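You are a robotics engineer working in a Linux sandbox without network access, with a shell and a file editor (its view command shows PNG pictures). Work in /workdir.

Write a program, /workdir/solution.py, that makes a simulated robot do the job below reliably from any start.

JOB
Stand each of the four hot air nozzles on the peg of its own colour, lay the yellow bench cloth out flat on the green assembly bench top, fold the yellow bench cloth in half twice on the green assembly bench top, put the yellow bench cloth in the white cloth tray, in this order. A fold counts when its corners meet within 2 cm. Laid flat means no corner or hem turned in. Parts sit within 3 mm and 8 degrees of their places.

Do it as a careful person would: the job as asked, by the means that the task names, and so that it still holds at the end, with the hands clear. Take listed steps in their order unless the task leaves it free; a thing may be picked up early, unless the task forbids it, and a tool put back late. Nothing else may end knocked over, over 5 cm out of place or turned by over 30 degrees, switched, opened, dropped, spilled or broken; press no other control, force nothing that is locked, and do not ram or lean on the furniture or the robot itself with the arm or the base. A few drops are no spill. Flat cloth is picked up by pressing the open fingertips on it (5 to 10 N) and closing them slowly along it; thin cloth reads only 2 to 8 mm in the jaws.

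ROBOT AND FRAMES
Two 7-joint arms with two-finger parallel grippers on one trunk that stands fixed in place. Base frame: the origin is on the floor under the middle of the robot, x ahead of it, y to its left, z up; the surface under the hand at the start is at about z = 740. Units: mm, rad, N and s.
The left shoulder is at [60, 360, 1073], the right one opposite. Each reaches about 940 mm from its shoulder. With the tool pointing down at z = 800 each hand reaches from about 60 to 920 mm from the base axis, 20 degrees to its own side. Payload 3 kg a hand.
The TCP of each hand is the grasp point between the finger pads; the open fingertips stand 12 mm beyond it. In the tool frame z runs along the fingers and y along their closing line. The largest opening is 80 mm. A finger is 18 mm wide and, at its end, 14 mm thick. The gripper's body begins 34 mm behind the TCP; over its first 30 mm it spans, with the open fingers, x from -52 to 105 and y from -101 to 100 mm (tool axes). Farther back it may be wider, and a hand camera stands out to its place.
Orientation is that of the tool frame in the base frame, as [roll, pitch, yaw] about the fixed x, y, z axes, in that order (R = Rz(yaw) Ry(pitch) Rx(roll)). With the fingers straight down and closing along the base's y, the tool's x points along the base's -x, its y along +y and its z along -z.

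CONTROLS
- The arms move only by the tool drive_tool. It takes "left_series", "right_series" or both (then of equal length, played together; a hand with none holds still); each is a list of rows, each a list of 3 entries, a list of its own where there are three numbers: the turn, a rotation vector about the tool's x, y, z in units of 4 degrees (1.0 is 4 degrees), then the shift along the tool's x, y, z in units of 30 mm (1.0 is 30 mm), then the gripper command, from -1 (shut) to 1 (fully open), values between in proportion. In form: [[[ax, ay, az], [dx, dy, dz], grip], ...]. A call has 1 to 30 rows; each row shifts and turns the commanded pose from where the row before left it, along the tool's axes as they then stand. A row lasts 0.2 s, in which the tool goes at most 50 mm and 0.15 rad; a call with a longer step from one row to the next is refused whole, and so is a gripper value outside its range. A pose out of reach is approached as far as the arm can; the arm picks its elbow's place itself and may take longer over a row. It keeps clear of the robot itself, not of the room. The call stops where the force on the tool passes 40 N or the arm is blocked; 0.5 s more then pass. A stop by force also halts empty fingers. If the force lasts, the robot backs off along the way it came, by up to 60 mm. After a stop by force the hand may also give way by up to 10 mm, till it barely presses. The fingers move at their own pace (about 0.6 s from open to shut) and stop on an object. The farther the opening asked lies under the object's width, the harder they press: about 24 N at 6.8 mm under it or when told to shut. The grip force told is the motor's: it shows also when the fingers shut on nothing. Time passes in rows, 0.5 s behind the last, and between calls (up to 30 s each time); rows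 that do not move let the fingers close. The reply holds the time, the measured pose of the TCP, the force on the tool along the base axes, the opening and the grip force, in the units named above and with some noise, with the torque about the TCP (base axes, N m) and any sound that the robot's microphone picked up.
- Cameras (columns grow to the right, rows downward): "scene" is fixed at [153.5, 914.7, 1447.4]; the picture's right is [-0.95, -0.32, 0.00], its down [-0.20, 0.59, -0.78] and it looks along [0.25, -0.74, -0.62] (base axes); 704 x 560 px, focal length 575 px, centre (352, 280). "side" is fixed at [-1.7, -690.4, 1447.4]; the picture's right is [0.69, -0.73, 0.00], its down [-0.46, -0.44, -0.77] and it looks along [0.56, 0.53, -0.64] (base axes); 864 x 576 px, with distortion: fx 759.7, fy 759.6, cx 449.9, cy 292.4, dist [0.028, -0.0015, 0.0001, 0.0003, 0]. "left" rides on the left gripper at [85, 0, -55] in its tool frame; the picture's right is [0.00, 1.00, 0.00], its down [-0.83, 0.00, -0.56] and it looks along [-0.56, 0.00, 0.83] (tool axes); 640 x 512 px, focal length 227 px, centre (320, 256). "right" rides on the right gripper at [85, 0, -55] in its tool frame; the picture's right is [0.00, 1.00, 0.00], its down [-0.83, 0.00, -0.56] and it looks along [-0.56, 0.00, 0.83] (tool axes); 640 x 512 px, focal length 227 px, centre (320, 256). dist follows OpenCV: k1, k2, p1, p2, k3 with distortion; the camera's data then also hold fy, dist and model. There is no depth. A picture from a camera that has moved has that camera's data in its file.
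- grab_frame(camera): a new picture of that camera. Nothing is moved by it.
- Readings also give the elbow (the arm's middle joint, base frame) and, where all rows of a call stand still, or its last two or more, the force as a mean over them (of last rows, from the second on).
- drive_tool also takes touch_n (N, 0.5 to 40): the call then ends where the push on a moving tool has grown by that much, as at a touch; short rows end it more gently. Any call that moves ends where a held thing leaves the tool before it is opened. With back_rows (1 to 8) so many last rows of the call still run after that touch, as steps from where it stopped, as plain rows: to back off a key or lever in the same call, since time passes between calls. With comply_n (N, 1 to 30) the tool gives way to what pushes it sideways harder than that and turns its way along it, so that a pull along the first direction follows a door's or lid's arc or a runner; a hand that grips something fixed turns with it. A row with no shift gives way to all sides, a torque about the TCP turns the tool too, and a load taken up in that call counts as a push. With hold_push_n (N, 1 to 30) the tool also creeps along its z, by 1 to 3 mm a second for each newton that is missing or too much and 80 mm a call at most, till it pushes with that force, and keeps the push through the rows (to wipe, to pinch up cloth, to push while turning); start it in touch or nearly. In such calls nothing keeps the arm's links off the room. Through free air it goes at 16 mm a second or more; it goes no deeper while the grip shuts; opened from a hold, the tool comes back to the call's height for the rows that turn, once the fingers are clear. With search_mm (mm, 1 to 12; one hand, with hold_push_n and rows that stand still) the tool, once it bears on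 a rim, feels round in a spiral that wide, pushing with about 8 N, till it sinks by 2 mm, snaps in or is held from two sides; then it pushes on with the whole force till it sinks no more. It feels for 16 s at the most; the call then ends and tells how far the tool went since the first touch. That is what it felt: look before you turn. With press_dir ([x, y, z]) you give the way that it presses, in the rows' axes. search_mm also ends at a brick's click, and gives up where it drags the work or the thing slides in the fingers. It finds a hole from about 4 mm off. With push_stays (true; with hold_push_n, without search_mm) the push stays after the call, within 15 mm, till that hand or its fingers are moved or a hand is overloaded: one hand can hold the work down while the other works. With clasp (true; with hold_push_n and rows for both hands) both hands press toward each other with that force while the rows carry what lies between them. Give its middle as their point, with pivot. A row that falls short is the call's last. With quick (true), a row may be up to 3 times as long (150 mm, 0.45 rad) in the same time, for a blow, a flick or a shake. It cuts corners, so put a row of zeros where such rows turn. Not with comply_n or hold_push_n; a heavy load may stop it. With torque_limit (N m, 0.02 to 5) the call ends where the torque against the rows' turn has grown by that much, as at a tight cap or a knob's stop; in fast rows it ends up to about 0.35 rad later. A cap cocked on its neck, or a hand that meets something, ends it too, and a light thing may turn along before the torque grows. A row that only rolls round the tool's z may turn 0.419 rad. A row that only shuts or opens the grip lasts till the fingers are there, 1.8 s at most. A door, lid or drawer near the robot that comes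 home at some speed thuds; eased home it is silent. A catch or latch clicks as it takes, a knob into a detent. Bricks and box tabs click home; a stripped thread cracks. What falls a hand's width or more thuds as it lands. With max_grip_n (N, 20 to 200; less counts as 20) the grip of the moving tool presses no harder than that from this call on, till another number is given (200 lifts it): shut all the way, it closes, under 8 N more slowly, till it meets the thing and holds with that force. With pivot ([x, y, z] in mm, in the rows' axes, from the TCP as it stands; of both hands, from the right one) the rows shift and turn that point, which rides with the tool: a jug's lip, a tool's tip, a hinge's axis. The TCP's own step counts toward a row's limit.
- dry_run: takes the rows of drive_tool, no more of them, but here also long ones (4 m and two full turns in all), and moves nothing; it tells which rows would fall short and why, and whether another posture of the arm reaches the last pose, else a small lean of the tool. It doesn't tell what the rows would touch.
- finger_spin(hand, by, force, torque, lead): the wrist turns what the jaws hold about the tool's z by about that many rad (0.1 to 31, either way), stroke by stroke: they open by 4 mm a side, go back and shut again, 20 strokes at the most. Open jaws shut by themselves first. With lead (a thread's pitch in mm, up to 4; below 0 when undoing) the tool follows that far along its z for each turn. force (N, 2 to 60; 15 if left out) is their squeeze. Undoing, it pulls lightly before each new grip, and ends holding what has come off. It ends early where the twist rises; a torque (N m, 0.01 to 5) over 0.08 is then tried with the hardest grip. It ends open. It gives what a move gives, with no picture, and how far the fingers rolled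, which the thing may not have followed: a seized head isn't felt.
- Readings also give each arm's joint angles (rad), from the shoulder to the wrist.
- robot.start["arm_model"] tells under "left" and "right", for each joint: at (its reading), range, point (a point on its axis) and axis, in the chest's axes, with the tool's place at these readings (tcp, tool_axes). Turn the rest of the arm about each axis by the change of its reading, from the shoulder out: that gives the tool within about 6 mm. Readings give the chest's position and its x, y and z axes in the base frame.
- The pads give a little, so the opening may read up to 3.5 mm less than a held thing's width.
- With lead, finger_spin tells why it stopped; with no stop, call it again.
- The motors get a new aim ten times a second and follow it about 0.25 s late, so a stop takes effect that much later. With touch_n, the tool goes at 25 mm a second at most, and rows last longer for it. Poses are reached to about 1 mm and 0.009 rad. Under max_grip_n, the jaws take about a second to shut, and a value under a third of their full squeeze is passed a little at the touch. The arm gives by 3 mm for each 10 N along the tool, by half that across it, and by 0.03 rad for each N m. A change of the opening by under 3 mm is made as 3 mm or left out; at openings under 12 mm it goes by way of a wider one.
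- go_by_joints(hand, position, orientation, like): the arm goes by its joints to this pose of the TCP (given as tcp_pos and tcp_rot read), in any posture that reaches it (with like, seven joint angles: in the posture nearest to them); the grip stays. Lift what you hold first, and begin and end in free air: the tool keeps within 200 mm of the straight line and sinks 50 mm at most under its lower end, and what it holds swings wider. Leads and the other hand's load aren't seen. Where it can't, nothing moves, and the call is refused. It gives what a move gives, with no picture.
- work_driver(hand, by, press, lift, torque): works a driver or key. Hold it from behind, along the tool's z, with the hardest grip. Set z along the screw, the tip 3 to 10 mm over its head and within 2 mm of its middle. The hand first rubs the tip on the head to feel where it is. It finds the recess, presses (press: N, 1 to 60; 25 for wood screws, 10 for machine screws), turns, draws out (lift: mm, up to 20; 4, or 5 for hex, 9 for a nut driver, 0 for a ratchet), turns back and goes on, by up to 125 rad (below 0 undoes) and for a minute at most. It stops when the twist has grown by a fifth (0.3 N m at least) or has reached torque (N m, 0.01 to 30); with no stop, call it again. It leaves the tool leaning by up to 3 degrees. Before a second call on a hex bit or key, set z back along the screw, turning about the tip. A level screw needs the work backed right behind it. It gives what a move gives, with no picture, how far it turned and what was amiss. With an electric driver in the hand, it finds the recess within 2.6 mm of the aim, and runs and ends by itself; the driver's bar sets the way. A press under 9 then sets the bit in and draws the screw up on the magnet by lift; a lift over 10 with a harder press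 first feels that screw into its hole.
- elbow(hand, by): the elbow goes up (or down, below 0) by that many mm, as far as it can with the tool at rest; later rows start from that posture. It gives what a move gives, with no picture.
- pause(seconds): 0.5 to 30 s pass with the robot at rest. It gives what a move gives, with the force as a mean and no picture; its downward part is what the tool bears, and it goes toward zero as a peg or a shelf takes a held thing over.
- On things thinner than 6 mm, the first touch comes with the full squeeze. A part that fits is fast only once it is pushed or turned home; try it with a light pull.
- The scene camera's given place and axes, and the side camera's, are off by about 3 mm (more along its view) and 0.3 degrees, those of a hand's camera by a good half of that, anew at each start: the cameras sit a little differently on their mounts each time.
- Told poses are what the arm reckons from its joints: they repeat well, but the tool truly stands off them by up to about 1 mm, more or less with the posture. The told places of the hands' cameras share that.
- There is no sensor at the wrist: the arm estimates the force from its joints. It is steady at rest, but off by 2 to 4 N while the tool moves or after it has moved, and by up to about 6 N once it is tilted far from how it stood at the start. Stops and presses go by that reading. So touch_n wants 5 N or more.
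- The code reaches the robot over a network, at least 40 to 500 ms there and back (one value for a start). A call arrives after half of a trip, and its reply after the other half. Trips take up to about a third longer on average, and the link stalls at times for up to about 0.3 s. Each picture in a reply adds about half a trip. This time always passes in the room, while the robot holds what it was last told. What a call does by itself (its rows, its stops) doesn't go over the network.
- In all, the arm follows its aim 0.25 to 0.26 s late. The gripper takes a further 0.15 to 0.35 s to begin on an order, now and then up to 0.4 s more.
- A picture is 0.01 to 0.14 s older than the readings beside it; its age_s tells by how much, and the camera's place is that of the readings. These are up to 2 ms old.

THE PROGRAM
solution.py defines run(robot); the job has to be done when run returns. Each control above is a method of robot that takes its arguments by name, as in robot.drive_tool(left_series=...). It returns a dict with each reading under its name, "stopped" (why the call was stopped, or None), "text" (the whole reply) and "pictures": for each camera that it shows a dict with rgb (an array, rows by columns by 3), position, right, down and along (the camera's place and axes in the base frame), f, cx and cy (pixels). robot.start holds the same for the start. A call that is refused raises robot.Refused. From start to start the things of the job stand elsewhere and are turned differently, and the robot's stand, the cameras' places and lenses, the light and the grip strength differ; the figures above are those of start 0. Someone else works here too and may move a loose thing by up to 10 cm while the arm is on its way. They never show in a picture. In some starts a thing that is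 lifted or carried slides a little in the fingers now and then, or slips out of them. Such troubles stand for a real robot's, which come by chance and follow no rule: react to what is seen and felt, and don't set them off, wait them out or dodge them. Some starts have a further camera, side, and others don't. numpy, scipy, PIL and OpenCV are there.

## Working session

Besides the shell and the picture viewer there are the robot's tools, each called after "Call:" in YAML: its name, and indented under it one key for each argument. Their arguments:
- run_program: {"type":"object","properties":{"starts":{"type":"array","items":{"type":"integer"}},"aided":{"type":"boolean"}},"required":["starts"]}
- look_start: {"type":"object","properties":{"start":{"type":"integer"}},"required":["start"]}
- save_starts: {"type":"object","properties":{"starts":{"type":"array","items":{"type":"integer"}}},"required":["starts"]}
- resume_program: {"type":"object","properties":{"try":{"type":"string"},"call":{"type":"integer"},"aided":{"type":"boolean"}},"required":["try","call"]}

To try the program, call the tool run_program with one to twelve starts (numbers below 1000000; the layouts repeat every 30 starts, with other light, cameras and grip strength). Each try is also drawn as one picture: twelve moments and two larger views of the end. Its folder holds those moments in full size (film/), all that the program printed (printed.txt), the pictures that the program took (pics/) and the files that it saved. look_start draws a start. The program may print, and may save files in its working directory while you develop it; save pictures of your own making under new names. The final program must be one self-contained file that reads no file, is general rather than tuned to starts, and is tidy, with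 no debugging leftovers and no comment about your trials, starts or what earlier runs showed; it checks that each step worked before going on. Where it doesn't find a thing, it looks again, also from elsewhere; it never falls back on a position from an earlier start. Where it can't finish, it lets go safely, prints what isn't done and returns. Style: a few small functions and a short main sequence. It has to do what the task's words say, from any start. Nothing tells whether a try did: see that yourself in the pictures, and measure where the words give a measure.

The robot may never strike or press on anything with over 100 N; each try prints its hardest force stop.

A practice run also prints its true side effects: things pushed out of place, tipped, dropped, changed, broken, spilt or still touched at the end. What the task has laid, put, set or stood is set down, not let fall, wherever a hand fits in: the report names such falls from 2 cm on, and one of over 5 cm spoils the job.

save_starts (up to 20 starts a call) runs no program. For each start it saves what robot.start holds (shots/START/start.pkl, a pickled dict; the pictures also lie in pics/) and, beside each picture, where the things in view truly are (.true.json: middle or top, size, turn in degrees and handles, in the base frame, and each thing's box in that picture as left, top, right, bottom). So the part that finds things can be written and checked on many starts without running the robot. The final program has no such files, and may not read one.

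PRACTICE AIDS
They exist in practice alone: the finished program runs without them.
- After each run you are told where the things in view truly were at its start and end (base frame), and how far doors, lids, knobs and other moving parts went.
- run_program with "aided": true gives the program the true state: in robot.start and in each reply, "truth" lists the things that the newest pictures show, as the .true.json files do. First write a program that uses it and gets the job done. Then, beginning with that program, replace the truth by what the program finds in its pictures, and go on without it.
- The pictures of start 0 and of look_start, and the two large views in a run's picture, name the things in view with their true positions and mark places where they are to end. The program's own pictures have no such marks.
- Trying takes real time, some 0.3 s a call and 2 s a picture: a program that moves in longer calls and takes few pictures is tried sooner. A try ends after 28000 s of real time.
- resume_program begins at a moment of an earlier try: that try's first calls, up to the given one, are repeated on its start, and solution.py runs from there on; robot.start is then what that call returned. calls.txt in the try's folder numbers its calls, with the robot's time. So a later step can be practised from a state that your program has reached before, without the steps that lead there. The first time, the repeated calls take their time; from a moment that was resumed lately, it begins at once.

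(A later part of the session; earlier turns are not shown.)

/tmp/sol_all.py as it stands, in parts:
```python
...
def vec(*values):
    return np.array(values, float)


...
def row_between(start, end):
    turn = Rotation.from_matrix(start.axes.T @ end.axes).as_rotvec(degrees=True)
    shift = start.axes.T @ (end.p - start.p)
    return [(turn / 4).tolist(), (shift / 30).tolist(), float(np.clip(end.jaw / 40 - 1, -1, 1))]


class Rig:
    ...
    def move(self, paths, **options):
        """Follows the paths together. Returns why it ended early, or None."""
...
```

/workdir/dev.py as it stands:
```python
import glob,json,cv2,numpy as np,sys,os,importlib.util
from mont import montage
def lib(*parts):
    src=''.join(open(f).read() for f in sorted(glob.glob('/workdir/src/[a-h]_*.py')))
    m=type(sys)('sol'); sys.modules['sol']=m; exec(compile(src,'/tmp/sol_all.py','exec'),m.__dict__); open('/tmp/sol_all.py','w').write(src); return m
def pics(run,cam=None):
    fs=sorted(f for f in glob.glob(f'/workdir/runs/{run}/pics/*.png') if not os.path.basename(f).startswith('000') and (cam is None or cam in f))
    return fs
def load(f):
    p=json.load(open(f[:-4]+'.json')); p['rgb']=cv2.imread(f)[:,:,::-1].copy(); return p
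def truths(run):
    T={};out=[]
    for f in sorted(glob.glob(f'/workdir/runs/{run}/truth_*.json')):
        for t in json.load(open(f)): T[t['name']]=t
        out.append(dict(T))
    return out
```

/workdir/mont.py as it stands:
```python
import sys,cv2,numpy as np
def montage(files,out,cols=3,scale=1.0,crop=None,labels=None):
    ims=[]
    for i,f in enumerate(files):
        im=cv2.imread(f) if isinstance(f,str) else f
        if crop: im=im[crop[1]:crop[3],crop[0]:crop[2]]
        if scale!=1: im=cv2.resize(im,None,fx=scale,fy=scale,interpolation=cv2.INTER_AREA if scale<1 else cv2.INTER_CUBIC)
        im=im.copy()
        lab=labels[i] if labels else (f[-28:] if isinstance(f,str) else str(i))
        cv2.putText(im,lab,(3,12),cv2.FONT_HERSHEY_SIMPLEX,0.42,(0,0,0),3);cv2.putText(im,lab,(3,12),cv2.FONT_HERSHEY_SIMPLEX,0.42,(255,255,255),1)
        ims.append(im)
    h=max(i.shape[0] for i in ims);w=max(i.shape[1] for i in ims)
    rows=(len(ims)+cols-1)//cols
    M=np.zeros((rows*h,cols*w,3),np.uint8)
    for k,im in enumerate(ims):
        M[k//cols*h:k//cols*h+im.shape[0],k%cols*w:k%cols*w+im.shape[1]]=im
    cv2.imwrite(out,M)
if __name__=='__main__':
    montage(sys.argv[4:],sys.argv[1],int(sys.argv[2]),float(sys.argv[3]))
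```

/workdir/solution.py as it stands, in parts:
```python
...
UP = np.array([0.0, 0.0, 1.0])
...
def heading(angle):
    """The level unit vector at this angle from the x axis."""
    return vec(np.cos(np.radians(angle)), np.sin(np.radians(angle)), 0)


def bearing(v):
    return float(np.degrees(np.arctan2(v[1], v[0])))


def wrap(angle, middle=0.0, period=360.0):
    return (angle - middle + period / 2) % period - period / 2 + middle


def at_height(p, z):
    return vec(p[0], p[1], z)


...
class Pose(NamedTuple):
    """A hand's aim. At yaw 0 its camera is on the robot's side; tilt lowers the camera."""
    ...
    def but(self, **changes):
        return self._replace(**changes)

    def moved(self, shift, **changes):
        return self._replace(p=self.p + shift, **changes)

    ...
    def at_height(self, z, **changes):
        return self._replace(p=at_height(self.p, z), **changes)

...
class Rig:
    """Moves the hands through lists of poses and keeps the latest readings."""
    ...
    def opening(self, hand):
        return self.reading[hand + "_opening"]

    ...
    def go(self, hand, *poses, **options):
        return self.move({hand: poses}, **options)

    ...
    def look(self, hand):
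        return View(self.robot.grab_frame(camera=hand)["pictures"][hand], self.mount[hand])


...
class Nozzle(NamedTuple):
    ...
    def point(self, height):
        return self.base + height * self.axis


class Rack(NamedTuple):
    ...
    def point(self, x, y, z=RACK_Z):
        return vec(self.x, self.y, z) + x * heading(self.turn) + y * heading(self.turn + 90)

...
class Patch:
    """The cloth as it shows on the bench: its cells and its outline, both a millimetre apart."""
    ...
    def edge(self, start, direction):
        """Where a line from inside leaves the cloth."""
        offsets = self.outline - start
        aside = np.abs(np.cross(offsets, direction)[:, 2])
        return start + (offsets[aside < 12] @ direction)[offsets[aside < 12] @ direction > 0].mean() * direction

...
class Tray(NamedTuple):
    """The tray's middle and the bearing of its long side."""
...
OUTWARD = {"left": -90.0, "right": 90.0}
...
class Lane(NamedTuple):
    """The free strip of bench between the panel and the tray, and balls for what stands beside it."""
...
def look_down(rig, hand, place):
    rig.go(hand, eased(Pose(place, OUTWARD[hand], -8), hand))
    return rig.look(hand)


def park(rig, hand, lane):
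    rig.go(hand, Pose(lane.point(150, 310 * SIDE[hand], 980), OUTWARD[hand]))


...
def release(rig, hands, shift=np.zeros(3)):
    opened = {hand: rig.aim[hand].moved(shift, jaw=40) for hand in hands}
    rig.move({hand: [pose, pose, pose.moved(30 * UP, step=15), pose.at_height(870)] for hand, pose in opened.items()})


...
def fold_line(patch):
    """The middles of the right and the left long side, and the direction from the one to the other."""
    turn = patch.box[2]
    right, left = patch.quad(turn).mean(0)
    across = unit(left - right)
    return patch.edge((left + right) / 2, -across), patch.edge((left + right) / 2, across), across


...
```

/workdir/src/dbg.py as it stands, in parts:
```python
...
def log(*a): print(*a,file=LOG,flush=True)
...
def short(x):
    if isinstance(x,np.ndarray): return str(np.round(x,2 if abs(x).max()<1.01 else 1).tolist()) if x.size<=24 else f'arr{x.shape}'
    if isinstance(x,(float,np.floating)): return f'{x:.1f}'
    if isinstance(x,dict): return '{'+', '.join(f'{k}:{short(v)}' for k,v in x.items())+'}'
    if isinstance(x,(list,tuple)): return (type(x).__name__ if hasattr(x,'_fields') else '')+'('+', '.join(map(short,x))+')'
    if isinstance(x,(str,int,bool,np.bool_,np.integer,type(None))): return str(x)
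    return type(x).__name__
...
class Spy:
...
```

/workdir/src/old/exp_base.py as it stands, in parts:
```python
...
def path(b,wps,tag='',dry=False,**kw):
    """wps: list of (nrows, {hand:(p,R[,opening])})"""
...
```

```bash
cd /workdir && cat src/c_noz_do.py && cat src/x2.py && cat cv.py csum.sh
```

```text
# ---------------------------------------------------------------- putting the nozzles on their pegs

CARRY_Z = 845.0
GRIP_HEIGHT = 15.0


def obstacles(site, nozzles):
    """Balls (x, y, z, radius) that stand for the rack, the panel's edge and the nozzles."""
    balls = [(*site.rack.point(x, y, RACK_Z - 7), 7) for x in (-23, 15) for y in range(-81, 82, 9)]
    balls += [(*site.panel.point(x, y, PANEL_Z - 4), 4) for x in (-145, 37) for y in range(-96, 97, 8)]
    balls += [(*site.panel.point(x, y, PANEL_Z - 4), 4) for x in range(-145, 38, 8) for y in (-96, 96)]
    balls += [(*nozzle.point(height), radius) for nozzle in nozzles for height, radius in ((8, 15), (24, 9), (37, 7))]
    return vec(*balls)


def clearance(pose, balls):
    """The least gap between the hand (fingertips, fingers, body, block, camera) and the balls."""
    half = pose.jaw / 2
    low = vec([-10, half, -10], [-12, half, -36], [-22, 0, -130], [-53, 0, -90], [70, 0, -90])
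    high = vec([10, half + 15, 12], [12, half + 27, -10], [22, 101, -34], [-22, 20, -45], [115, 18, -46])
    local = (balls[:, :3] - pose.p) @ pose.axes
    local[:, 1] = abs(local[:, 1])
    outside = np.maximum(np.maximum(low[:, None] - local, local - high[:, None]), 0)
    return float((np.linalg.norm(outside, axis=-1) - balls[:, 3]).min())


def best_grasp(nozzle, site, balls):
    """The grasp with the most room, on the collar unless a lying nozzle is too crowded there."""
    floor = float(site.floor(nozzle.point(8)))
    if nozzle.standing:
        place = at_height(nozzle.base, max(nozzle.base[2] - 2, floor) + GRIP_HEIGHT)
        choices = [Pose(place, yaw, jaw=40) for yaw in range(0, 180, 10)]
        return max(choices, key=lambda pose: min(clearance(pose, balls), 12) - abs(pose.yaw - 90) / 100)
    yaws = [yaw for yaw in bearing(nozzle.axis) + vec(-180, 0, 180, 360) if -80 < yaw < 180]
    tube_jaw = max(2 * TUBE_RADIUS[nozzle.colour] + 10, 16)
    by_collar = [Pose(at_height(nozzle.point(GRIP_HEIGHT), floor + 18), yaw, jaw=jaw) for yaw in yaws for jaw in (40, 34)]
    by_tube = [Pose(at_height(nozzle.point(39), floor + 14.5), yaw, jaw=tube_jaw) for yaw in yaws]
    grasp = max(by_collar, key=lambda pose: min(clearance(pose, balls), 2))
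    fallback = max(by_tube, key=lambda pose: clearance(pose, balls))
    return fallback if clearance(grasp, balls) < min(-3, clearance(fallback, balls)) else grasp


def look_closely(rig, nozzle, yaw, site):
    """The nozzle as seen from nearby, from two sides; None if it is no longer there."""
    views = []
    for turn in (yaw + 80 if yaw < 110 else yaw - 80, yaw):
        rig.go("right", eased(Pose(at_height(nozzle.point(15), CARRY_Z), turn)))
        views.append(rig.look("right"))
    seen, _ = fit_nozzle(views, nozzle.colour, nozzle.point(8), site)
    skin, frame = nozzle_skin(seen.colour), Rotation.align_vectors(seen.axis, UP)[0].as_matrix()
    there = nozzle_match(views[-1:], seen.colour, skin, seen.base[None], frame[None])[0] > 40
    peg_only = length(seen.point(8) - site.rack.peg(seen.colour)) < 24 and is_bare(views, site.rack, seen.colour)
    return seen if there and not peg_only else None


def shut(rig, hand):
    """Shuts the fingers where they are and returns the width that they hold."""
    closed = rig.aim[hand].but(jaw=0)
    rig.go(hand, closed, closed)
    return rig.opening(hand)


def carry(rig, *poses, **options):
    """Moves the right hand with what it holds, and tells if that has shifted in the fingers or left them."""
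    width = rig.opening("right")
    rig.go("right", *(pose.but(jaw=0) for pose in poses), **options)
    if abs(rig.opening("right") - width) > 2:
        raise Slipped


def pick(rig, grasp):
    """Takes a nozzle and lifts it."""
    above = eased(grasp.at_height(CARRY_Z))
    rig.go("right", above, above.towards(grasp, 0.5).but(step=25))
    rig.go("right", grasp.but(step=5), touch_n=8)
    least = 22 if grasp.jaw > 30 else 2
    if rig.measured("right").p[2] > grasp.p[2] + 3 or not least < shut(rig, "right") < 29:
        let_go(rig, grasp.jaw)
        raise Slipped
    carry(rig, above.towards(grasp, 0.7).but(step=10), above.but(step=25))


def let_go(rig, jaw=40):
    """Opens the right hand and takes it up out of the way."""
    pose = rig.aim["right"].but(jaw=jaw)
    rig.go("right", pose, pose, pose.backed(25, step=12), eased(Pose(at_height(pose.p, CARRY_Z + 20), pose.yaw, jaw=jaw)))


def free_place(site, balls):
    """A place on the bench beyond the panel with room to lean the hand both ways."""
    places = [Pose(site.panel.point(150, y, BENCH_Z + 18), 90, jaw=0) for y in (10, -30, 60, 110)]
    return max(places, key=lambda pose: min(20, *(clearance(pose.but(tilt=tilt), balls) for tilt in (-50, 0, 35))))


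def lower_until_touch(rig, pose, start=20):
    """Comes down on to the pose from above; returns how far above it the held thing touched."""
    carry(rig, pose.moved(start * UP, step=25))
    carry(rig, pose.but(step=4), touch_n=7)
    return rig.measured("right").p[2] - pose.p[2]


def put_aside(rig, place):
    """Sets whatever the right hand still holds down at the free place."""
    if 2 < rig.opening("right") < 30 and rig.aim["right"].jaw == 0:
        rig.go("right", eased(rig.aim["right"].at_height(CARRY_Z + 25, step=20)), place.at_height(CARRY_Z + 25))
        rig.go("right", place.at_height(BENCH_Z + 60))
        rig.go("right", place.at_height(BENCH_Z + 14, step=5), touch_n=7)
    let_go(rig)


def stand_up(rig, nozzle, grasp, site, place):
    """Lays the held nozzle down, takes it again leaning over its tip, and turns it on to its collar."""
    tip_ahead = nozzle.axis @ heading(grasp.yaw) > 0
    over_tip, over_collar = (-50, 35) if tip_ahead else (33, -52)
    shift = (nozzle.point(GRIP_HEIGHT) - grasp.p) @ heading(grasp.yaw) * heading(place.yaw)
    carry(rig, place.at_height(CARRY_Z))
    lower_until_touch(rig, place.at_height(BENCH_Z + grasp.p[2] - site.floor(nozzle.point(8))))
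    loose = place.moved(shift, jaw=38)
    rig.go("right", rig.aim["right"].but(jaw=38), loose.but(step=8), loose.but(tilt=over_tip))
    if shut(rig, "right") > 22:
        turned = place.but(tilt=over_collar)
        carry(rig, rig.aim["right"].moved(25 * UP, step=15), turned.moved(25 * UP))
        lower_until_touch(rig, turned.at_height(BENCH_Z + 16), 14)
    let_go(rig, 46)


def put_on_peg(rig, colour, rack):
    """Slides the held nozzle on to its peg, feeling for the peg if the rim lands on it."""
    over = Pose(at_height(rack.peg(colour), CARRY_Z), rack.turn + 90)
    carry(rig, over)
    view = rig.look("right")
    pegs = view.on_level(blobs(view, colour, PEG_Z - 6, 200, 520), PEG_Z - 6)
    pegs = [peg for peg in pegs if length((peg - over.p)[:2]) < 12]
    if not pegs:
        raise Slipped
    seat = over.but(p=at_height(pegs[0], RACK_Z + GRIP_HEIGHT))
    if 6 < lower_until_touch(rig, seat.moved(-2 * UP), 26) < 22:
        carry(rig, rig.aim["right"], rig.aim["right"], hold_push_n=10, search_mm=5)
    if rig.measured("right").p[2] > seat.p[2] + 6:
        raise Slipped
    let_go(rig, 38)


def rack_nozzles(rig):
    """Puts nozzles on their pegs, the standing ones first, until all four are seen seated."""
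    rack, _ = find_rack(rig, vec(540, -330, 0))
    calibrate(rig, rack)
    site = Site(rack, rack)
    for _ in range(20):
        site, nozzles = survey(rig, site)
        loose = [nozzle for nozzle in nozzles if not site.rack.carries(nozzle)]
        if not loose and len(nozzles) < len(TUBE_RADIUS):
            raise Trouble("a nozzle was not found")
        if not loose:
            return site
        nozzle = max(loose, key=lambda nozzle: (nozzle.standing, nozzle.base[0]))
        balls = obstacles(site, [other for other in nozzles if other is not nozzle])
        nozzle = look_closely(rig, nozzle, best_grasp(nozzle, site, balls).yaw, site)
        if nozzle is None or site.rack.carries(nozzle):
            continue
        grasp, place = best_grasp(nozzle, site, balls), free_place(site, balls)
        try:
            pick(rig, grasp)
            if nozzle.standing:
                put_on_peg(rig, nozzle.colour, site.rack)
            else:
                stand_up(rig, nozzle, grasp, site, place)
        except Slipped:
            put_aside(rig, place)
    raise Trouble("not all nozzles could be put on their pegs")
trace('find_rack','find_nozzle','look_closely','best_grasp','lower_until_touch','put_aside')
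def run(robot):
    spy=Spy(robot); spy.noz_on=True; rig=Rig(spy)
    rig.go('left',Pose(vec(520,300,1060),0,-25))
    try: rack_nozzles(rig); print('done')
    except Trouble as e: print('trouble',e)
    except Exception: print(traceback.format_exc())
# python3 cv.py out.png run [first last] ... : ortho montage of the cloth pictures
from dev import *
from t5 import draw,S
def cloth_truth(run):
    out=[]
    for l in open(f'/workdir/runs/{run}/log.txt'):
        if ' pic ' in l:
            n=l.split('#')[1].split()[0]
            out.append((n,eval(l.split('cloth ')[1].rsplit(' ',1)[0]) if 'cloth' in l else None,l.split()[-1]))
    return out
def tiles(run,a=0,b=99,sc=0.4,**k):
    ims=[];lab=[]
    for f,(n,T,op) in list(zip(pics(run),cloth_truth(run)))[a:b]:
        v=S.View(load(f))
        try: p=S.Patch(v)
        except S.Slipped: p=None
        ims.append(draw(v,p,truth=T,sc=sc,**k));lab.append(f'{run[:3]}/{run[9:]} #{n} {os.path.basename(f)[4]} {op}')
    return ims,lab
if __name__=='__main__':
    I=[];L=[]
    sc=float(sys.argv[1]);cols=int(sys.argv[2])
    for a in sys.argv[3:]:
        r,*x=a.split(':'); i,l=tiles(r,*[int(t) if t else None for t in x],sc=sc,xr=(300,920),yr=(-300,400)); I+=i;L+=l
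    montage(I,'view/a.png',cols,labels=L); print(len(I))
#!/bin/bash
# cloth summary: bash csum.sh 'RUNGLOB' [width]
for d in /workdir/runs/$1; do echo "== $(basename $d)"; grep -E '^(HANG|HEM|SMOOTH|FLAT|FOLD|STOW|SLIPPED|Traceback|STEP|   SEE|   NOTE)|pic .*cloth|FORCE-STOP|LEFT-TOOL|out of reach|heard' $d/log.txt | sed -e 's/\[ *\([0-9]*\)\] /\1 /' -e 's/, /,/g' -e 's/\.0\([],]\)/\1/g' | cut -c1-${2:-190}; done
```

```bash
cd /workdir && ls runs | tail -20 && sed -n '/#106/,$p' runs/017_start1/log.txt | cut -c1-260 && ls src/old
```

```text
014_start3
015_start0
015_start1
015_start10
015_start13
015_start14
015_start18
015_start21
015_start25
015_start28
015_start3
015_start4
015_start5
016_start0
016_start18
016_start21
016_start28
017_start0
017_start1
017_start10
[1099] #106 pic left cloth [[462, 181, 743], [469, -115, 746], [882, -112, 741], [876, 182, 741]] 0.99
   SEE box [420.7, 302.0, 0.0] area 125131 quad [[[466.0, -119.0], [462.0, 179.0]], [[879.0, -116.0], [874.0, 178.0]]] short [6.5, 8.7] sharp [[1, 1], [1, 1]]
FLAT
FOLD1
   > fold_line = ([672.7, -121.0, 742.0], [668.1, 179.0, 742.0], [-0.02, 1.0, 0.0])
[1104] #107 t=274.1 drive  |l [668.2, 161.3, 784.5] F[1.2, 0.2, 0.1] o35.7 |r [673.0, -103.5, 784.3] F[1.5, 1.1, 0.0] o36.0 
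[1109] #108 t=276.3 drive  |l [668.6, 161.0, 754.0] F[-0.5, -0.2, 5.2] o35.7 |r [672.9, -103.9, 754.0] F[-1.1, 0.1, 6.7] o36.0 
[1138] #109 t=284.8 drive  |l [669.6, 160.3, 753.8] F[0.8, 0.3, 5.3] o3.0 |r [673.3, -102.5, 753.8] F[0.2, -1.1, 5.9] o2.4 
[1143] #110 t=286.0 drive  |l [668.3, 159.4, 775.6] F[1.0, -0.2, -1.2] o3.0 |r [672.3, -102.4, 775.0] F[1.2, 0.6, -0.6] o2.4 
   > hand_line = ([670.4, 29.0, 776.0], 262.0, 0.9)
   > hand_line = ([670.4, 29.0, 776.0], 262.0, 0.9)
[1170] #111 t=292.7 drive  |l [664.9, 140.3, 780.3] F[3.1, -1.1, -1.4] o3.0 |r [446.6, -10.2, 777.8] F[1.5, 0.1, 0.3] o2.4 
[1177] #112 t=294.1 drive  |l [630.2, 189.4, 764.2] F[2.1, -1.4, -2.5] o3.0 |r [412.4, 39.0, 762.1] F[0.7, 0.7, 1.4] o2.4 
[1182] #113 t=296.2 drive  |l [625.3, 195.7, 870.5] F[0.1, -0.3, -0.7] o39.9 |r [407.2, 45.2, 867.7] F[0.8, 1.0, 1.6] o40.5 
[1185] #114 t=299.3 drive  |r [518.9, -274.8, 978.0] F[1.8, 0.3, -0.4] o80.1 
[1187] #115 t=301.8 drive  |l [581.7, 32.1, 1029.8] F[1.9, -1.4, -1.9] o79.8 
[1189] #116 pic left cloth [[755, 51, 741], [512, -118, 745], [509, -125, 747], [751, 45, 741]] 0.51
   SEE box [309.9, 214.7, 34.9] area 64506 quad [[[507.0, -130.0], [388.0, 45.0]], [[753.0, 50.0], [638.0, 216.0]]] short [115.5, 116.6] sharp [[1, 1], [1, 1]]
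FOLD2
   > fold_line = ([631.7, -42.2, 742.0], [511.8, 132.0, 742.0], [-0.57, 0.82, 0.0])
[1193] #117 t=305.8 drive  |l [521.4, 116.6, 785.0] F[2.6, -1.0, -1.7] o36.0 |r [624.4, -31.3, 784.2] F[0.5, 1.6, -0.1] o45.9 
[1198] #118 t=307.9 drive  |l [522.0, 116.2, 754.3] F[1.6, 0.3, 4.9] o35.7 |r [624.8, -30.9, 754.5] F[-2.1, -1.3, 8.8] o45.9 
[1210] #119 t=310.2 drive  |l [523.5, 115.5, 754.2] F[-0.9, 2.2, 10.4] o4.5 |r [614.5, -14.5, 754.2] F[3.0, -2.1, 8.6] o5.1 
[1220] #120 t=311.9 drive  |l [522.6, 115.4, 775.4] F[2.8, -3.7, -1.2] o4.2 |r [612.8, -14.0, 775.3] F[0.2, 0.5, 0.6] o2.4 
   > hand_line = ([567.5, 51.1, 776.0], 158.4, 34.5)
   > hand_line = ([567.5, 51.1, 776.0], 158.4, 34.5)
[1252] #121 t=316.9 drive  |l [633.8, 159.0, 764.7] F[3.2, -1.4, 1.4] o4.2 |r [688.6, 7.8, 764.1] F[1.4, 0.9, 0.4] o2.4 
[1260] #122 t=318.8 drive  |l [640.7, 161.5, 869.3] F[1.0, -0.7, -3.1] o40.2 |r [695.9, 10.1, 869.4] F[1.3, 0.2, -0.7] o40.5 
[1265] #123 t=321.8 drive  |r [519.0, -276.1, 978.7] F[1.2, 0.9, 0.7] o80.1 
[1267] #124 t=323.8 drive  |l [580.7, 31.8, 979.4] F[2.4, -0.6, -1.4] o80.1 
[1268] #125 pic left cloth [[573, 112, 741], [459, 41, 747], [571, -57, 744], [657, -44, 753]] 0.34
   SEE box [279.6, 229.9, -59.8] area 43598 quad [[[468.0, 107.0], [634.0, 181.0]], [[571.0, -60.0], [735.0, 15.0]]] short [223.6, 225.4] sharp [[0, 0], [1, 1]]
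STOW
[1272] #126 t=326.5 drive  |l [665.6, 109.2, 784.6] F[3.0, -2.1, -1.4] o45.6 
[1277] #127 t=328.6 drive  |l [665.6, 109.7, 754.4] F[-1.8, 1.1, 6.5] o44.7 
[1290] #128 t=331.5 drive  |l [648.9, 98.8, 754.2] F[3.1, -1.4, 4.8] o9.9 
[1295] #129 t=332.6 drive  |l [646.9, 98.5, 775.7] F[1.5, 0.7, -1.3] o9.3 
[1324] #130 t=338.4 drive  |l [622.1, 433.2, 771.5] F[0.5, -1.4, -2.9] o9.9 
[1333] #131 t=340.7 drive  |l [621.8, 432.9, 871.3] F[2.3, -0.1, -3.3] o39.9 
[1334] #132 t=341.6 drive  |r [518.9, -275.3, 978.3] F[0.1, 0.2, 0.0] o80.1 
[1337] #133 t=344.8 drive  |l [619.4, 373.9, 981.3] F[3.5, -1.7, -1.3] o79.8 
[1339] #134 pic left cloth [[597, 186, 741], [560, 161, 744], [708, 290, 756], [599, 305, 745]] 0.3
   SEE box [295.2, 186.1, 63.3] area 38178 quad [[[650.0, 181.0], [498.0, 243.0]], [[733.0, 314.0], [627.0, 445.0]]] short [262.8, 179.9] sharp [[0, 0], [0, 0]]
e1.py
e10.py
e2.py
e3.py
e4.py
e5.py
e6.py
e7.py
e8.py
e9.py
exp_base.py
```

```bash
cd /workdir && ls runs/017_start1/pics | tail -8; ls runs/017_start1/film; cat dev.py; cat src/old/e10.py | head -60
```

```text
137_left.json
137_left.png
149_left.json
149_left.png
159_left.json
159_left.png
169_left.json
169_left.png
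00_0s.png
01_18s.png
02_48s.png
03_64s.png
04_82s.png
05_106s.png
06_137s.png
07_165s.png
08_199s.png
09_240s.png
10_302s.png
11_345s.png
import glob,json,cv2,numpy as np,sys,os,importlib.util
from mont import montage
def lib(*parts):
    src=''.join(open(f).read() for f in sorted(glob.glob('/workdir/src/[a-h]_*.py')))
    m=type(sys)('sol'); sys.modules['sol']=m; exec(compile(src,'/tmp/sol_all.py','exec'),m.__dict__); open('/tmp/sol_all.py','w').write(src); return m
def pics(run,cam=None):
    fs=sorted(f for f in glob.glob(f'/workdir/runs/{run}/pics/*.png') if not os.path.basename(f).startswith('000') and (cam is None or cam in f))
    return fs
def load(f):
    p=json.load(open(f[:-4]+'.json')); p['rgb']=cv2.imread(f)[:,:,::-1].copy(); return p
def truths(run):
    T={};out=[]
    for f in sorted(glob.glob(f'/workdir/runs/{run}/truth_*.json')):
        for t in json.load(open(f)): T[t['name']]=t
        out.append(dict(T))
    return out
def run(robot):
    b=Bot(robot)
    b.go(left=([560,100,1050],down(0),0),right=([560,-150,1050],down(90,56)))
    b.pic('right')
    b.go(left=([560,60,1000],down(0),0),right=([530,-130,1050],down(90,56)))
    b.pic('right')
    b.go(left=([560,60,1000],down(-90),0))
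    b.pic('right')
    b.go(left=([560,100,1000],down(-180),0))
    b.go(left=([560,60,1000],down(-270),0))
    b.pic('right')
    b.go(left=([560,170,950],down(-90),80),right=([560,-170,950],down(90)))
    import io,contextlib
    for L in (175,265):
      for out in (0,12):
        print('L',L,'out',out)
        for x in (480,600,700):
            for y in (-60,30,120):
                s=''
                for a in (-90,-60,-45,-30,0,30,45,60,90):
                    w=[(1,both(x,y,900,330,0,a,80,out)),(1,both(x,y,900,L,0,a,80,out)),(1,both(x,y,752,L,0,a,80,out))]
                    with contextlib.redirect_stdout(io.StringIO()): r=path(b,w,dry=True)
                    t=r['text']
                    s+=' ok ' if 'every row' in t else (' '+('L' if 'left hand' in t else 'R')+('m' if 'other arm' in t else 's' if 'stretched' in t else '?')+' ')
                    if 'every row' not in t and 'other arm' not in t and 'stretched' not in t: print(t)
                print(x,y,s)
```

```bash
cd /workdir && cat > src/x4.py <<'EOF'
LANE=Lane(372.,32.,np.array([[0,0,-999,1.]])); TRAY=Tray(619,380,-3)
def see(rig,lane,z=1100,place=None):
    park(rig,'right',lane)
    patch=Patch(look_down(rig,'left',lane.point(210,0,z) if place is None else at_height(place,z)))
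    log('   SEE box',short(np.array(patch.box)),'area',len(patch.cells))
    return patch
def trial(rig,hand,edge,inward,inside,jaw,roll,z,slide_share=0.5,across=True):
    yaw = wrap(bearing(inward) - 90*across, OUTWARD[hand] / 3, 180)
    grip=Pose(at_height(edge + inside * inward, z), yaw, roll=roll * inward @ heading(yaw + 90), jaw=jaw)
    slide=slide_share*(jaw-4)*inward
    rig.go(hand,grip.at_height(860),grip.at_height(785))
    rig.go(hand,grip.but(step=8),touch_n=25)
    rig.look(hand)
    base=rig.aim[hand]
    for part in ([*np.linspace(jaw,13,9)[1:5]],[*np.linspace(jaw,13,9)[5:]],[0,0]):
        rig.go(hand,*[base.moved(slide*(1-j/jaw),jaw=j) for j in part])
        rig.look(hand)
    rig.go(hand,rig.aim[hand].moved(25*UP,step=8)); rig.look(hand)
    rig.go(hand,rig.aim[hand].moved(35*UP,step=13)); rig.look(hand)
    print('open',rig.opening(hand))
    rig.go(hand,rig.aim[hand].at_height(760,step=13).moved(-slide))
    release(rig,[hand])
def run(robot):
    spy=Spy(robot); spy.cloth_on=True; rig=Rig(spy)
    try:
        patch=Patch(rig.look('left'))
        right,left,across=fold_line(patch)
        along=np.cross(across,UP)
        for off,cfg in CFG:
            trial(rig,'right',patch.edge(patch.middle+off*along,-across),across,*cfg)
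    except Exception: log(traceback.format_exc()); print(traceback.format_exc()[-300:])
EOF
cat > mk4.sh <<'EOF'
#!/bin/sh
cd /workdir; cat src/[a-h]_*.py src/dbg.py src/$1.py > solution.py; echo "$2" >> solution.py; python3 -m py_compile solution.py; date
EOF
chmod +x mk4.sh; ./mk4.sh x4 "CFG=[(-70,(13,46,4,751)),(70,(13,46,0,749))]"
```

```text
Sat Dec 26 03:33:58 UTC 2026
```

Call:
resume_program:
  try: "017_start1"
  call: 116
  aided: true

```text
start 1: the program ran to its end; ended at 340 s after 31 calls; force stops 1, the hardest at 40 N; side effects: none; picture: runs/018_start1/film.png
truly, at the start (base frame, mm): fine nozzle middle [445.0, -275.0, 769.0], turned -131.0 degrees; small nozzle middle [525.0, -153.0, 751.0], turned 10.0 degrees; medium nozzle middle [432.0, -446.0, 751.0], turned 22.0 degrees; wide nozzle middle [495.0, -309.0, 769.0], turned 55.0 degrees; yellow bench cloth middle [530.0, 33.0, 761.0], its own corners [[588.0, 73.0, 741.0], [611.0, -3.0, 754.0], [488.0, -30.0, 763.0], [553.0, 161.0, 741.0]], 18% lying open; green assembly bench top top [700.0, 60.0, 740.0], turned -90.0 degrees; white cloth tray top [619.0, 380.0, 744.0], turned 87.0 degrees; nozzle rack middle [585.0, -300.0, 760.0], turned -90.0 degrees; nozzle panel middle [535.0, -300.0, 744.0], turned -90.0 degrees; cloth tray middle [619.0, 380.0, 755.0], turned -93.0 degrees
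truly, at the end (base frame, mm): fine nozzle middle [445.0, -275.0, 769.0], turned -131.0 degrees; small nozzle middle [515.0, -153.0, 751.0], turned 27.0 degrees; medium nozzle middle [432.0, -446.0, 751.0], turned 22.0 degrees; wide nozzle middle [495.0, -309.0, 769.0], turned 55.0 degrees; yellow bench cloth middle [573.0, 43.0, 743.0], its own corners [[754.0, 50.0, 741.0], [512.0, -115.0, 744.0], [512.0, -128.0, 748.0], [739.0, 34.0, 741.0]], 50% lying open; green assembly bench top top [700.0, 60.0, 740.0], turned -90.0 degrees; white cloth tray top [619.0, 380.0, 744.0], turned 87.0 degrees; nozzle rack middle [585.0, -300.0, 760.0], turned -90.0 degrees; nozzle panel middle [535.0, -300.0, 744.0], turned -90.0 degrees
open 2.1
open 0.0
```

```bash
cd /workdir && cat > fing.py <<'EOF'
# python3 fing.py run... : crops of finger pictures
from dev import *
I=[];L=[]
for r in sys.argv[2:]:
    fs=pics(r,sys.argv[1])
    for f in fs:
        im=cv2.imread(f)[190:370,200:440]
        I.append(cv2.resize(im,None,fx=1.1,fy=1.1,interpolation=cv2.INTER_CUBIC));L.append(r[:3]+' '+os.path.basename(f)[:3])
montage(I,'view/a.png',6,labels=L); print(len(I))
EOF
cut -c1-170 runs/018_start1/log.txt; ls runs/018_start1/pics | grep png | tail -20 | tr '\n' ' '; python3 fing.py right 018_start1
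```

```text
[1080] #1 pic left cloth [[755, 51, 741], [512, -118, 745], [509, -125, 747], [751, 45, 741]] 0.51
[1084] #2 t=306.2 drive  |r [567.6, -73.8, 784.5] F[0.8, 1.1, 2.2] o45.9 
[1088] #3 t=308.3 drive  |r [567.9, -73.6, 754.3] F[-3.1, 0.0, 9.9] o45.6 
[1090] #4 pic right cloth [[755, 51, 741], [512, -118, 745], [509, -125, 747], [751, 45, 741]] 0.51
[1096] #5 t=310.2 drive  |r [565.7, -70.5, 753.6] F[3.0, -6.0, 8.2] o30.0 
[1098] #6 pic right cloth [[755, 51, 741], [512, -118, 744], [509, -125, 747], [751, 45, 741]] 0.51
[1106] #7 t=312.4 drive  |r [560.3, -61.6, 754.3] F[2.7, -1.2, 7.8] o11.1 
[1109] #8 pic right cloth [[755, 51, 741], [513, -115, 746], [513, -121, 749], [750, 43, 741]] 0.5
[1118] #9 t=314.4 drive  |r [557.0, -57.0, 754.5] F[3.0, -1.8, 7.2] o4.2 
[1120] #10 pic right cloth [[754, 50, 741], [512, -110, 747], [514, -117, 751], [748, 42, 741]] 0.5
[1129] #11 t=316.3 drive  |r [555.5, -56.6, 775.8] F[0.6, 1.1, 1.1] o2.1 
[1131] #12 pic right cloth [[754, 50, 741], [510, -111, 747], [506, -114, 771], [748, 42, 741]] 0.5
[1139] #13 t=318.0 drive  |r [555.7, -56.9, 810.9] F[1.9, 1.5, -0.4] o2.1 
[1142] #14 pic right cloth [[754, 50, 741], [510, -111, 747], [492, -100, 813], [739, 33, 741]] 0.5
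[1149] #15 t=320.1 drive  |r [567.8, -74.2, 759.9] F[0.7, 1.0, 1.5] o2.1 
[1154] #16 t=322.6 drive  |r [567.5, -74.0, 869.2] F[2.1, 1.6, -0.1] o40.2 
[1155] #17 t=323.6 drive  |r [576.5, -66.8, 868.7] F[0.3, 0.9, 1.9] o40.2 {'right hand out of reach, approached as far as the arm can': 'row 1 (row 1: the arm would meet 
[1157] #18 t=325.1 drive  |r [577.1, -66.8, 868.5] F[0.5, 1.3, 1.8] o46.2 {'right hand out of reach, approached as far as the arm can': 'row 1 (row 1: the arm would meet 
[1158] #19 pic right cloth [[754, 50, 741], [512, -115, 745], [512, -128, 748], [739, 34, 741]] 0.5
[1160] #20 t=327.0 drive  |r [577.1, -66.8, 868.5] F[0.5, 1.3, 1.8] o29.1 
[1161] #21 pic right cloth [[754, 50, 741], [512, -115, 745], [512, -128, 748], [739, 34, 741]] 0.5
[1162] #22 t=328.9 drive  |r [577.1, -66.8, 868.5] F[0.5, 1.2, 1.7] o13.2 
[1163] #23 pic right cloth [[754, 50, 741], [512, -115, 745], [512, -128, 748], [739, 34, 741]] 0.5
[1165] #24 t=330.8 drive  |r [577.1, -66.8, 868.5] F[0.5, 1.4, 1.8] o0.0 {'right hand out of reach, approached as far as the arm can': 'row 1 (row 1: the arm would meet t
[1166] #25 pic right cloth [[754, 50, 741], [512, -115, 745], [512, -128, 748], [739, 34, 741]] 0.5
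[1168] #26 t=333.3 drive  |r [577.1, -66.6, 881.8] F[2.2, 1.5, -0.1] o0.0 {'right hand out of reach, approached as far as the arm can': 'row 3 (row 3: the arm would meet 
[1169] #27 pic right cloth [[754, 50, 741], [512, -115, 745], [512, -128, 748], [739, 34, 741]] 0.5
[1171] #28 t=334.6 drive  |r [577.1, -66.6, 881.7] F[2.2, 1.5, -0.1] o0.0 {'right hand out of reach, approached as far as the arm can': 'row 1 (row 1: the arm would meet 
[1172] #29 pic right cloth [[754, 50, 741], [512, -115, 745], [512, -128, 748], [739, 34, 741]] 0.5
[1175] #30 t=337.8 drive  |r [588.9, -84.6, 759.4] F[1.6, 1.0, 2.1] o0.0 
[1180] #31 t=340.2 drive  |r [589.3, -84.5, 869.3] F[0.6, 1.4, -1.4] o39.9 
150_left.png 151_left.png 154_right.png 156_right.png 158_right.png 160_right.png 162_right.png 165_right.png 170_right.png 172_right.png 174_right.png 176_right.png 178_right.png 180_right.png 12
```

View /workdir/view/a.png

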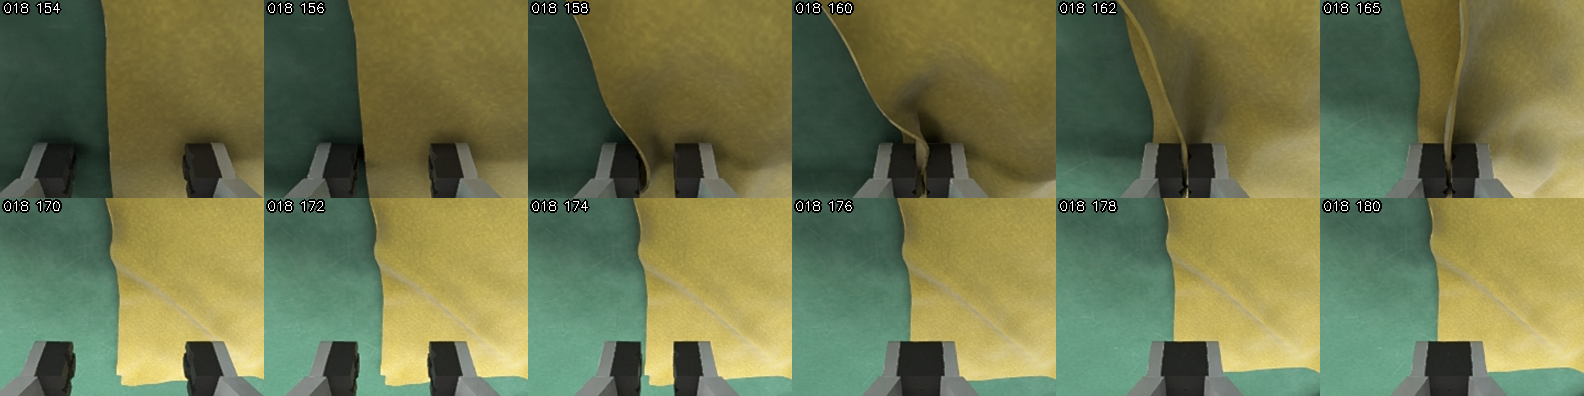

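```bash
cd /workdir && sed -i "s/        right,left,across=fold_line(patch)/        park(rig,'left',LANE); right,left,across=fold_line(patch)/" src/x4.py && ./mk4.sh x4 "CFG=[(80,(26,70,2,750)),(-50,(0,46,3,750))]"
```

```text
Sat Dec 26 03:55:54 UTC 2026
```

Call:
resume_program:
  try: "017_start1"
  call: 116
  aided: true

```text
start 1: the program ran to its end; ended at 344 s after 32 calls; force stops 0; side effects: none; picture: runs/019_start1/film.png
truly, at the start (base frame, mm): fine nozzle middle [445.0, -275.0, 769.0], turned -131.0 degrees; small nozzle middle [525.0, -153.0, 751.0], turned 10.0 degrees; medium nozzle middle [432.0, -446.0, 751.0], turned 22.0 degrees; wide nozzle middle [495.0, -309.0, 769.0], turned 55.0 degrees; yellow bench cloth middle [530.0, 33.0, 761.0], its own corners [[588.0, 73.0, 741.0], [611.0, -3.0, 754.0], [488.0, -30.0, 763.0], [553.0, 161.0, 741.0]], 18% lying open; green assembly bench top top [700.0, 60.0, 740.0], turned -90.0 degrees; white cloth tray top [619.0, 380.0, 744.0], turned 87.0 degrees; nozzle rack middle [585.0, -300.0, 760.0], turned -90.0 degrees; nozzle panel middle [535.0, -300.0, 744.0], turned -90.0 degrees; cloth tray middle [619.0, 380.0, 755.0], turned -93.0 degrees
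truly, at the end (base frame, mm): fine nozzle middle [445.0, -275.0, 769.0], turned -131.0 degrees; small nozzle middle [515.0, -153.0, 751.0], turned 27.0 degrees; medium nozzle middle [432.0, -446.0, 751.0], turned 22.0 degrees; wide nozzle middle [495.0, -309.0, 769.0], turned 55.0 degrees; yellow bench cloth middle [583.0, 37.0, 744.0], its own corners [[755.0, 40.0, 741.0], [524.0, -118.0, 744.0], [531.0, -134.0, 746.0], [746.0, 22.0, 741.0]], 49% lying open; green assembly bench top top [700.0, 60.0, 740.0], turned -90.0 degrees; white cloth tray top [619.0, 380.0, 744.0], turned 87.0 degrees; nozzle rack middle [585.0, -300.0, 760.0], turned -90.0 degrees; cloth tray middle [619.0, 380.0, 755.0], turned -93.0 degrees; nozzle panel middle [535.0, -300.0, 744.0], turned -90.0 degrees
open 3.6
open 2.7
```

```bash
cd /workdir && ./mk4.sh x4 "CFG=[(80,(14,60,0,749,0.03,False)),(-50,(38,56,0,750,0.03))]"
```

```text
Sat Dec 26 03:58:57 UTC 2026
```

Call:
resume_program:
  try: "017_start1"
  call: 116
  aided: true

```text
start 1: the program ran to its end; ended at 355 s after 32 calls; force stops 0; side effects: none; picture: runs/020_start1/film.png
truly, at the start (base frame, mm): fine nozzle middle [445.0, -275.0, 769.0], turned -131.0 degrees; small nozzle middle [525.0, -153.0, 751.0], turned 10.0 degrees; medium nozzle middle [432.0, -446.0, 751.0], turned 22.0 degrees; wide nozzle middle [495.0, -309.0, 769.0], turned 55.0 degrees; yellow bench cloth middle [530.0, 33.0, 761.0], its own corners [[588.0, 73.0, 741.0], [611.0, -3.0, 754.0], [488.0, -30.0, 763.0], [553.0, 161.0, 741.0]], 18% lying open; green assembly bench top top [700.0, 60.0, 740.0], turned -90.0 degrees; white cloth tray top [619.0, 380.0, 744.0], turned 87.0 degrees; nozzle rack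 middle [585.0, -300.0, 760.0], turned -90.0 degrees; nozzle panel middle [535.0, -300.0, 744.0], turned -90.0 degrees; cloth tray middle [619.0, 380.0, 755.0], turned -93.0 degrees
truly, at the end (base frame, mm): fine nozzle middle [445.0, -275.0, 769.0], turned -131.0 degrees; small nozzle middle [515.0, -153.0, 751.0], turned 27.0 degrees; medium nozzle middle [432.0, -446.0, 751.0], turned 22.0 degrees; wide nozzle middle [495.0, -309.0, 769.0], turned 55.0 degrees; yellow bench cloth middle [593.0, 27.0, 749.0], its own corners [[751.0, 45.0, 741.0], [537.0, -97.0, 741.0], [589.0, -96.0, 741.0], [703.0, 12.0, 742.0]], 41% lying open; green assembly bench top top [700.0, 60.0, 740.0], turned -90.0 degrees; white cloth tray top [619.0, 380.0, 744.0], turned 87.0 degrees; cloth tray middle [619.0, 380.0, 755.0], turned -93.0 degrees; nozzle rack middle [585.0, -300.0, 760.0], turned -90.0 degrees; nozzle panel middle [535.0, -300.0, 744.0], turned -90.0 degrees
open 11.4
open 3.0
```

```bash
cd /workdir; grep -h -o -E "^\[.*\] #[0-9]+ t=[0-9.]+|F\[.*\] o[0-9.]+" runs/019_start1/log.txt runs/020_start1/log.txt | grep F | tr '\n' ' ' | cut -c1-1500; python3 fing.py right 019_start1 020_start1
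```

```text
F[1.8, -0.6, -0.6] o79.8 F[0.6, 0.3, 0.4] o69.9 F[-2.2, -1.6, 8.6] o69.9 F[1.9, -0.8, 6.0] o40.8 F[2.3, -2.4, 7.5] o12.9 F[2.7, -1.5, 9.3] o3.6 F[1.5, 1.2, -1.2] o3.6 F[0.4, 0.8, 0.8] o3.6 F[-0.4, 0.8, 2.0] o3.6 F[0.4, 1.3, 0.4] o39.6 F[1.1, 1.4, -0.2] o46.8 F[-3.1, -0.7, 10.4] o46.5 F[3.4, -4.5, 8.5] o30.0 F[3.7, -2.6, 9.8] o11.4 F[4.1, -2.0, 9.2] o3.9 F[0.2, 1.1, -0.3] o2.7 F[1.0, -0.1, 0.2] o2.7 F[0.3, 0.9, 0.0] o2.7 F[1.1, -0.5, -0.2] o39.6 F[3.7, -1.2, -1.2] o79.8 F[0.9, 0.9, 0.5] o60.0 F[-1.9, -1.9, 10.1] o60.0 F[0.4, -1.0, 10.1] o35.4 F[0.9, 0.7, 1.4] o11.4 F[0.8, -0.5, 9.5] o11.4 F[0.1, 1.0, 0.9] o11.4 F[1.4, 1.1, 0.0] o11.4 F[1.5, 0.3, 0.7] o11.4 F[2.7, 1.6, -0.2] o40.5 F[0.0, 1.1, 0.9] o56.4 F[-0.9, -0.2, 10.9] o56.4 F[1.9, 0.3, 9.2] o33.0 F[2.0, -0.3, 9.0] o13.5 F[-1.3, 1.1, 9.4] o3.0 F[0.9, 1.3, -0.7] o3.0 F[1.8, 1.6, 0.4] o3.0 F[0.5, 1.3, 10.9] o3.0 F[0.7, 0.8, 0.3] o40.2 
24
```

View /workdir/view/a.png

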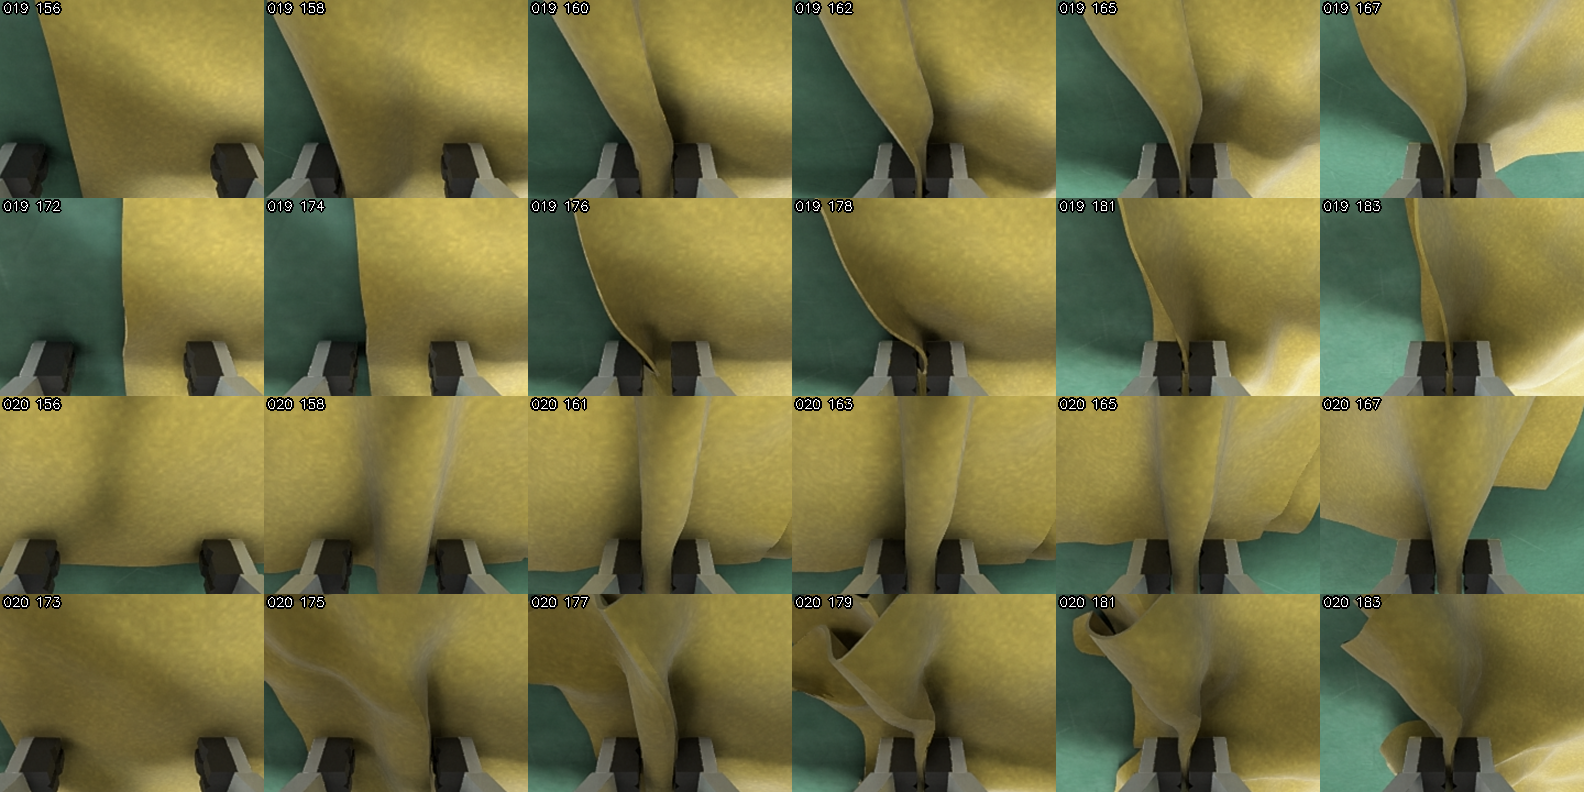

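```bash
cd /workdir && grep pic runs/019_start1/log.txt | cut -c8-120 | head -8; sed -n 3,14p runs/020_start1/log.txt | grep -v pic | cut -c1-260
```

```text
#1 pic left cloth [[755, 51, 741], [512, -118, 745], [509, -125, 747], [751, 45, 741]] 0.51
#5 pic right cloth [[755, 51, 741], [512, -118, 745], [509, -125, 747], [751, 45, 741]] 0.51
#7 pic right cloth [[752, 47, 741], [512, -118, 744], [510, -125, 746], [747, 39, 741]] 0.5
#9 pic right cloth [[737, 65, 755], [517, -116, 744], [514, -123, 746], [731, 57, 754]] 0.47
#11 pic right cloth [[732, 69, 754], [520, -114, 743], [519, -120, 746], [724, 62, 754]] 0.45
#13 pic right cloth [[729, 63, 763], [521, -113, 745], [519, -120, 748], [720, 60, 769]] 0.45
#15 pic right cloth [[729, 76, 799], [532, -108, 746], [531, -116, 748], [720, 63, 804]] 0.44
#20 pic right cloth [[754, 40, 741], [523, -115, 743], [520, -126, 745], [751, 29, 741]] 0.49
[  10] #3 t=310.9 drive  |r [688.1, 14.7, 784.2] F[0.9, 0.9, 0.5] o60.0 
[  14] #4 t=313.2 drive  |r [688.9, 15.2, 754.9] F[-1.9, -1.9, 10.1] o60.0 
[  24] #6 t=316.0 drive  |r [689.3, 16.0, 754.6] F[0.4, -1.0, 10.1] o35.4 
[  35] #8 t=319.2 drive LEFT-TOOL row 4 ( |r [688.8, 16.6, 755.3] F[0.9, 0.7, 1.4] o11.4 
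[  41] #10 t=320.7 drive  |r [688.8, 16.8, 754.9] F[0.8, -0.5, 9.5] o11.4 
[  47] #12 t=322.5 drive  |r [687.0, 16.9, 772.7] F[0.1, 1.0, 0.9] o11.4 
[  54] #14 t=324.3 drive  |r [686.8, 16.7, 808.5] F[1.4, 1.1, 0.0] o11.4 
```

```bash
cd /workdir && cat > src/x5.py <<'EOF'
LANE=Lane(372.,32.,np.array([[0,0,-999,1.]])); TRAY=Tray(619,380,-3)
def see(rig,lane,z=1100,place=None):
    park(rig,'right',lane)
    patch=Patch(look_down(rig,'left',lane.point(210,0,z) if place is None else at_height(place,z)))
    log('   SEE box',short(np.array(patch.box)),'area',len(patch.cells))
    return patch
def run(robot):
    spy=Spy(robot); spy.cloth_on=True; rig=Rig(spy)
    try:
        park(rig,'left',LANE)
        for turn in (35,0,-30):
          mid=vec(570,50,800); a=heading(turn+90)
          rig.move({'left':[Pose(mid+150*a,turn-90)],'right':[Pose(mid-150*a,turn)]})
          for tilt,roll in ((0,0),(10,0),(20,0),(0,10),(0,20),(10,10),(20,20),(30,30)):
            ok=[s for s in range(170,79,-10) if 'every row is in reach' in robot.dry_run(**{h+'_series':[row_between(rig.aim[h],p)] for h,p in (('left',Pose(mid+s/2*a,turn-90,tilt,jaw=36)),('right',Pose(mid-s/2*a,turn,0,roll,jaw=0)))})]
            print(turn,tilt,roll,min(ok or [999]),end='; ')
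          print()
    except Exception: log(traceback.format_exc()); print(traceback.format_exc()[-300:])
EOF
./mk4.sh x5 ""
```

```text
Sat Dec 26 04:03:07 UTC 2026
```

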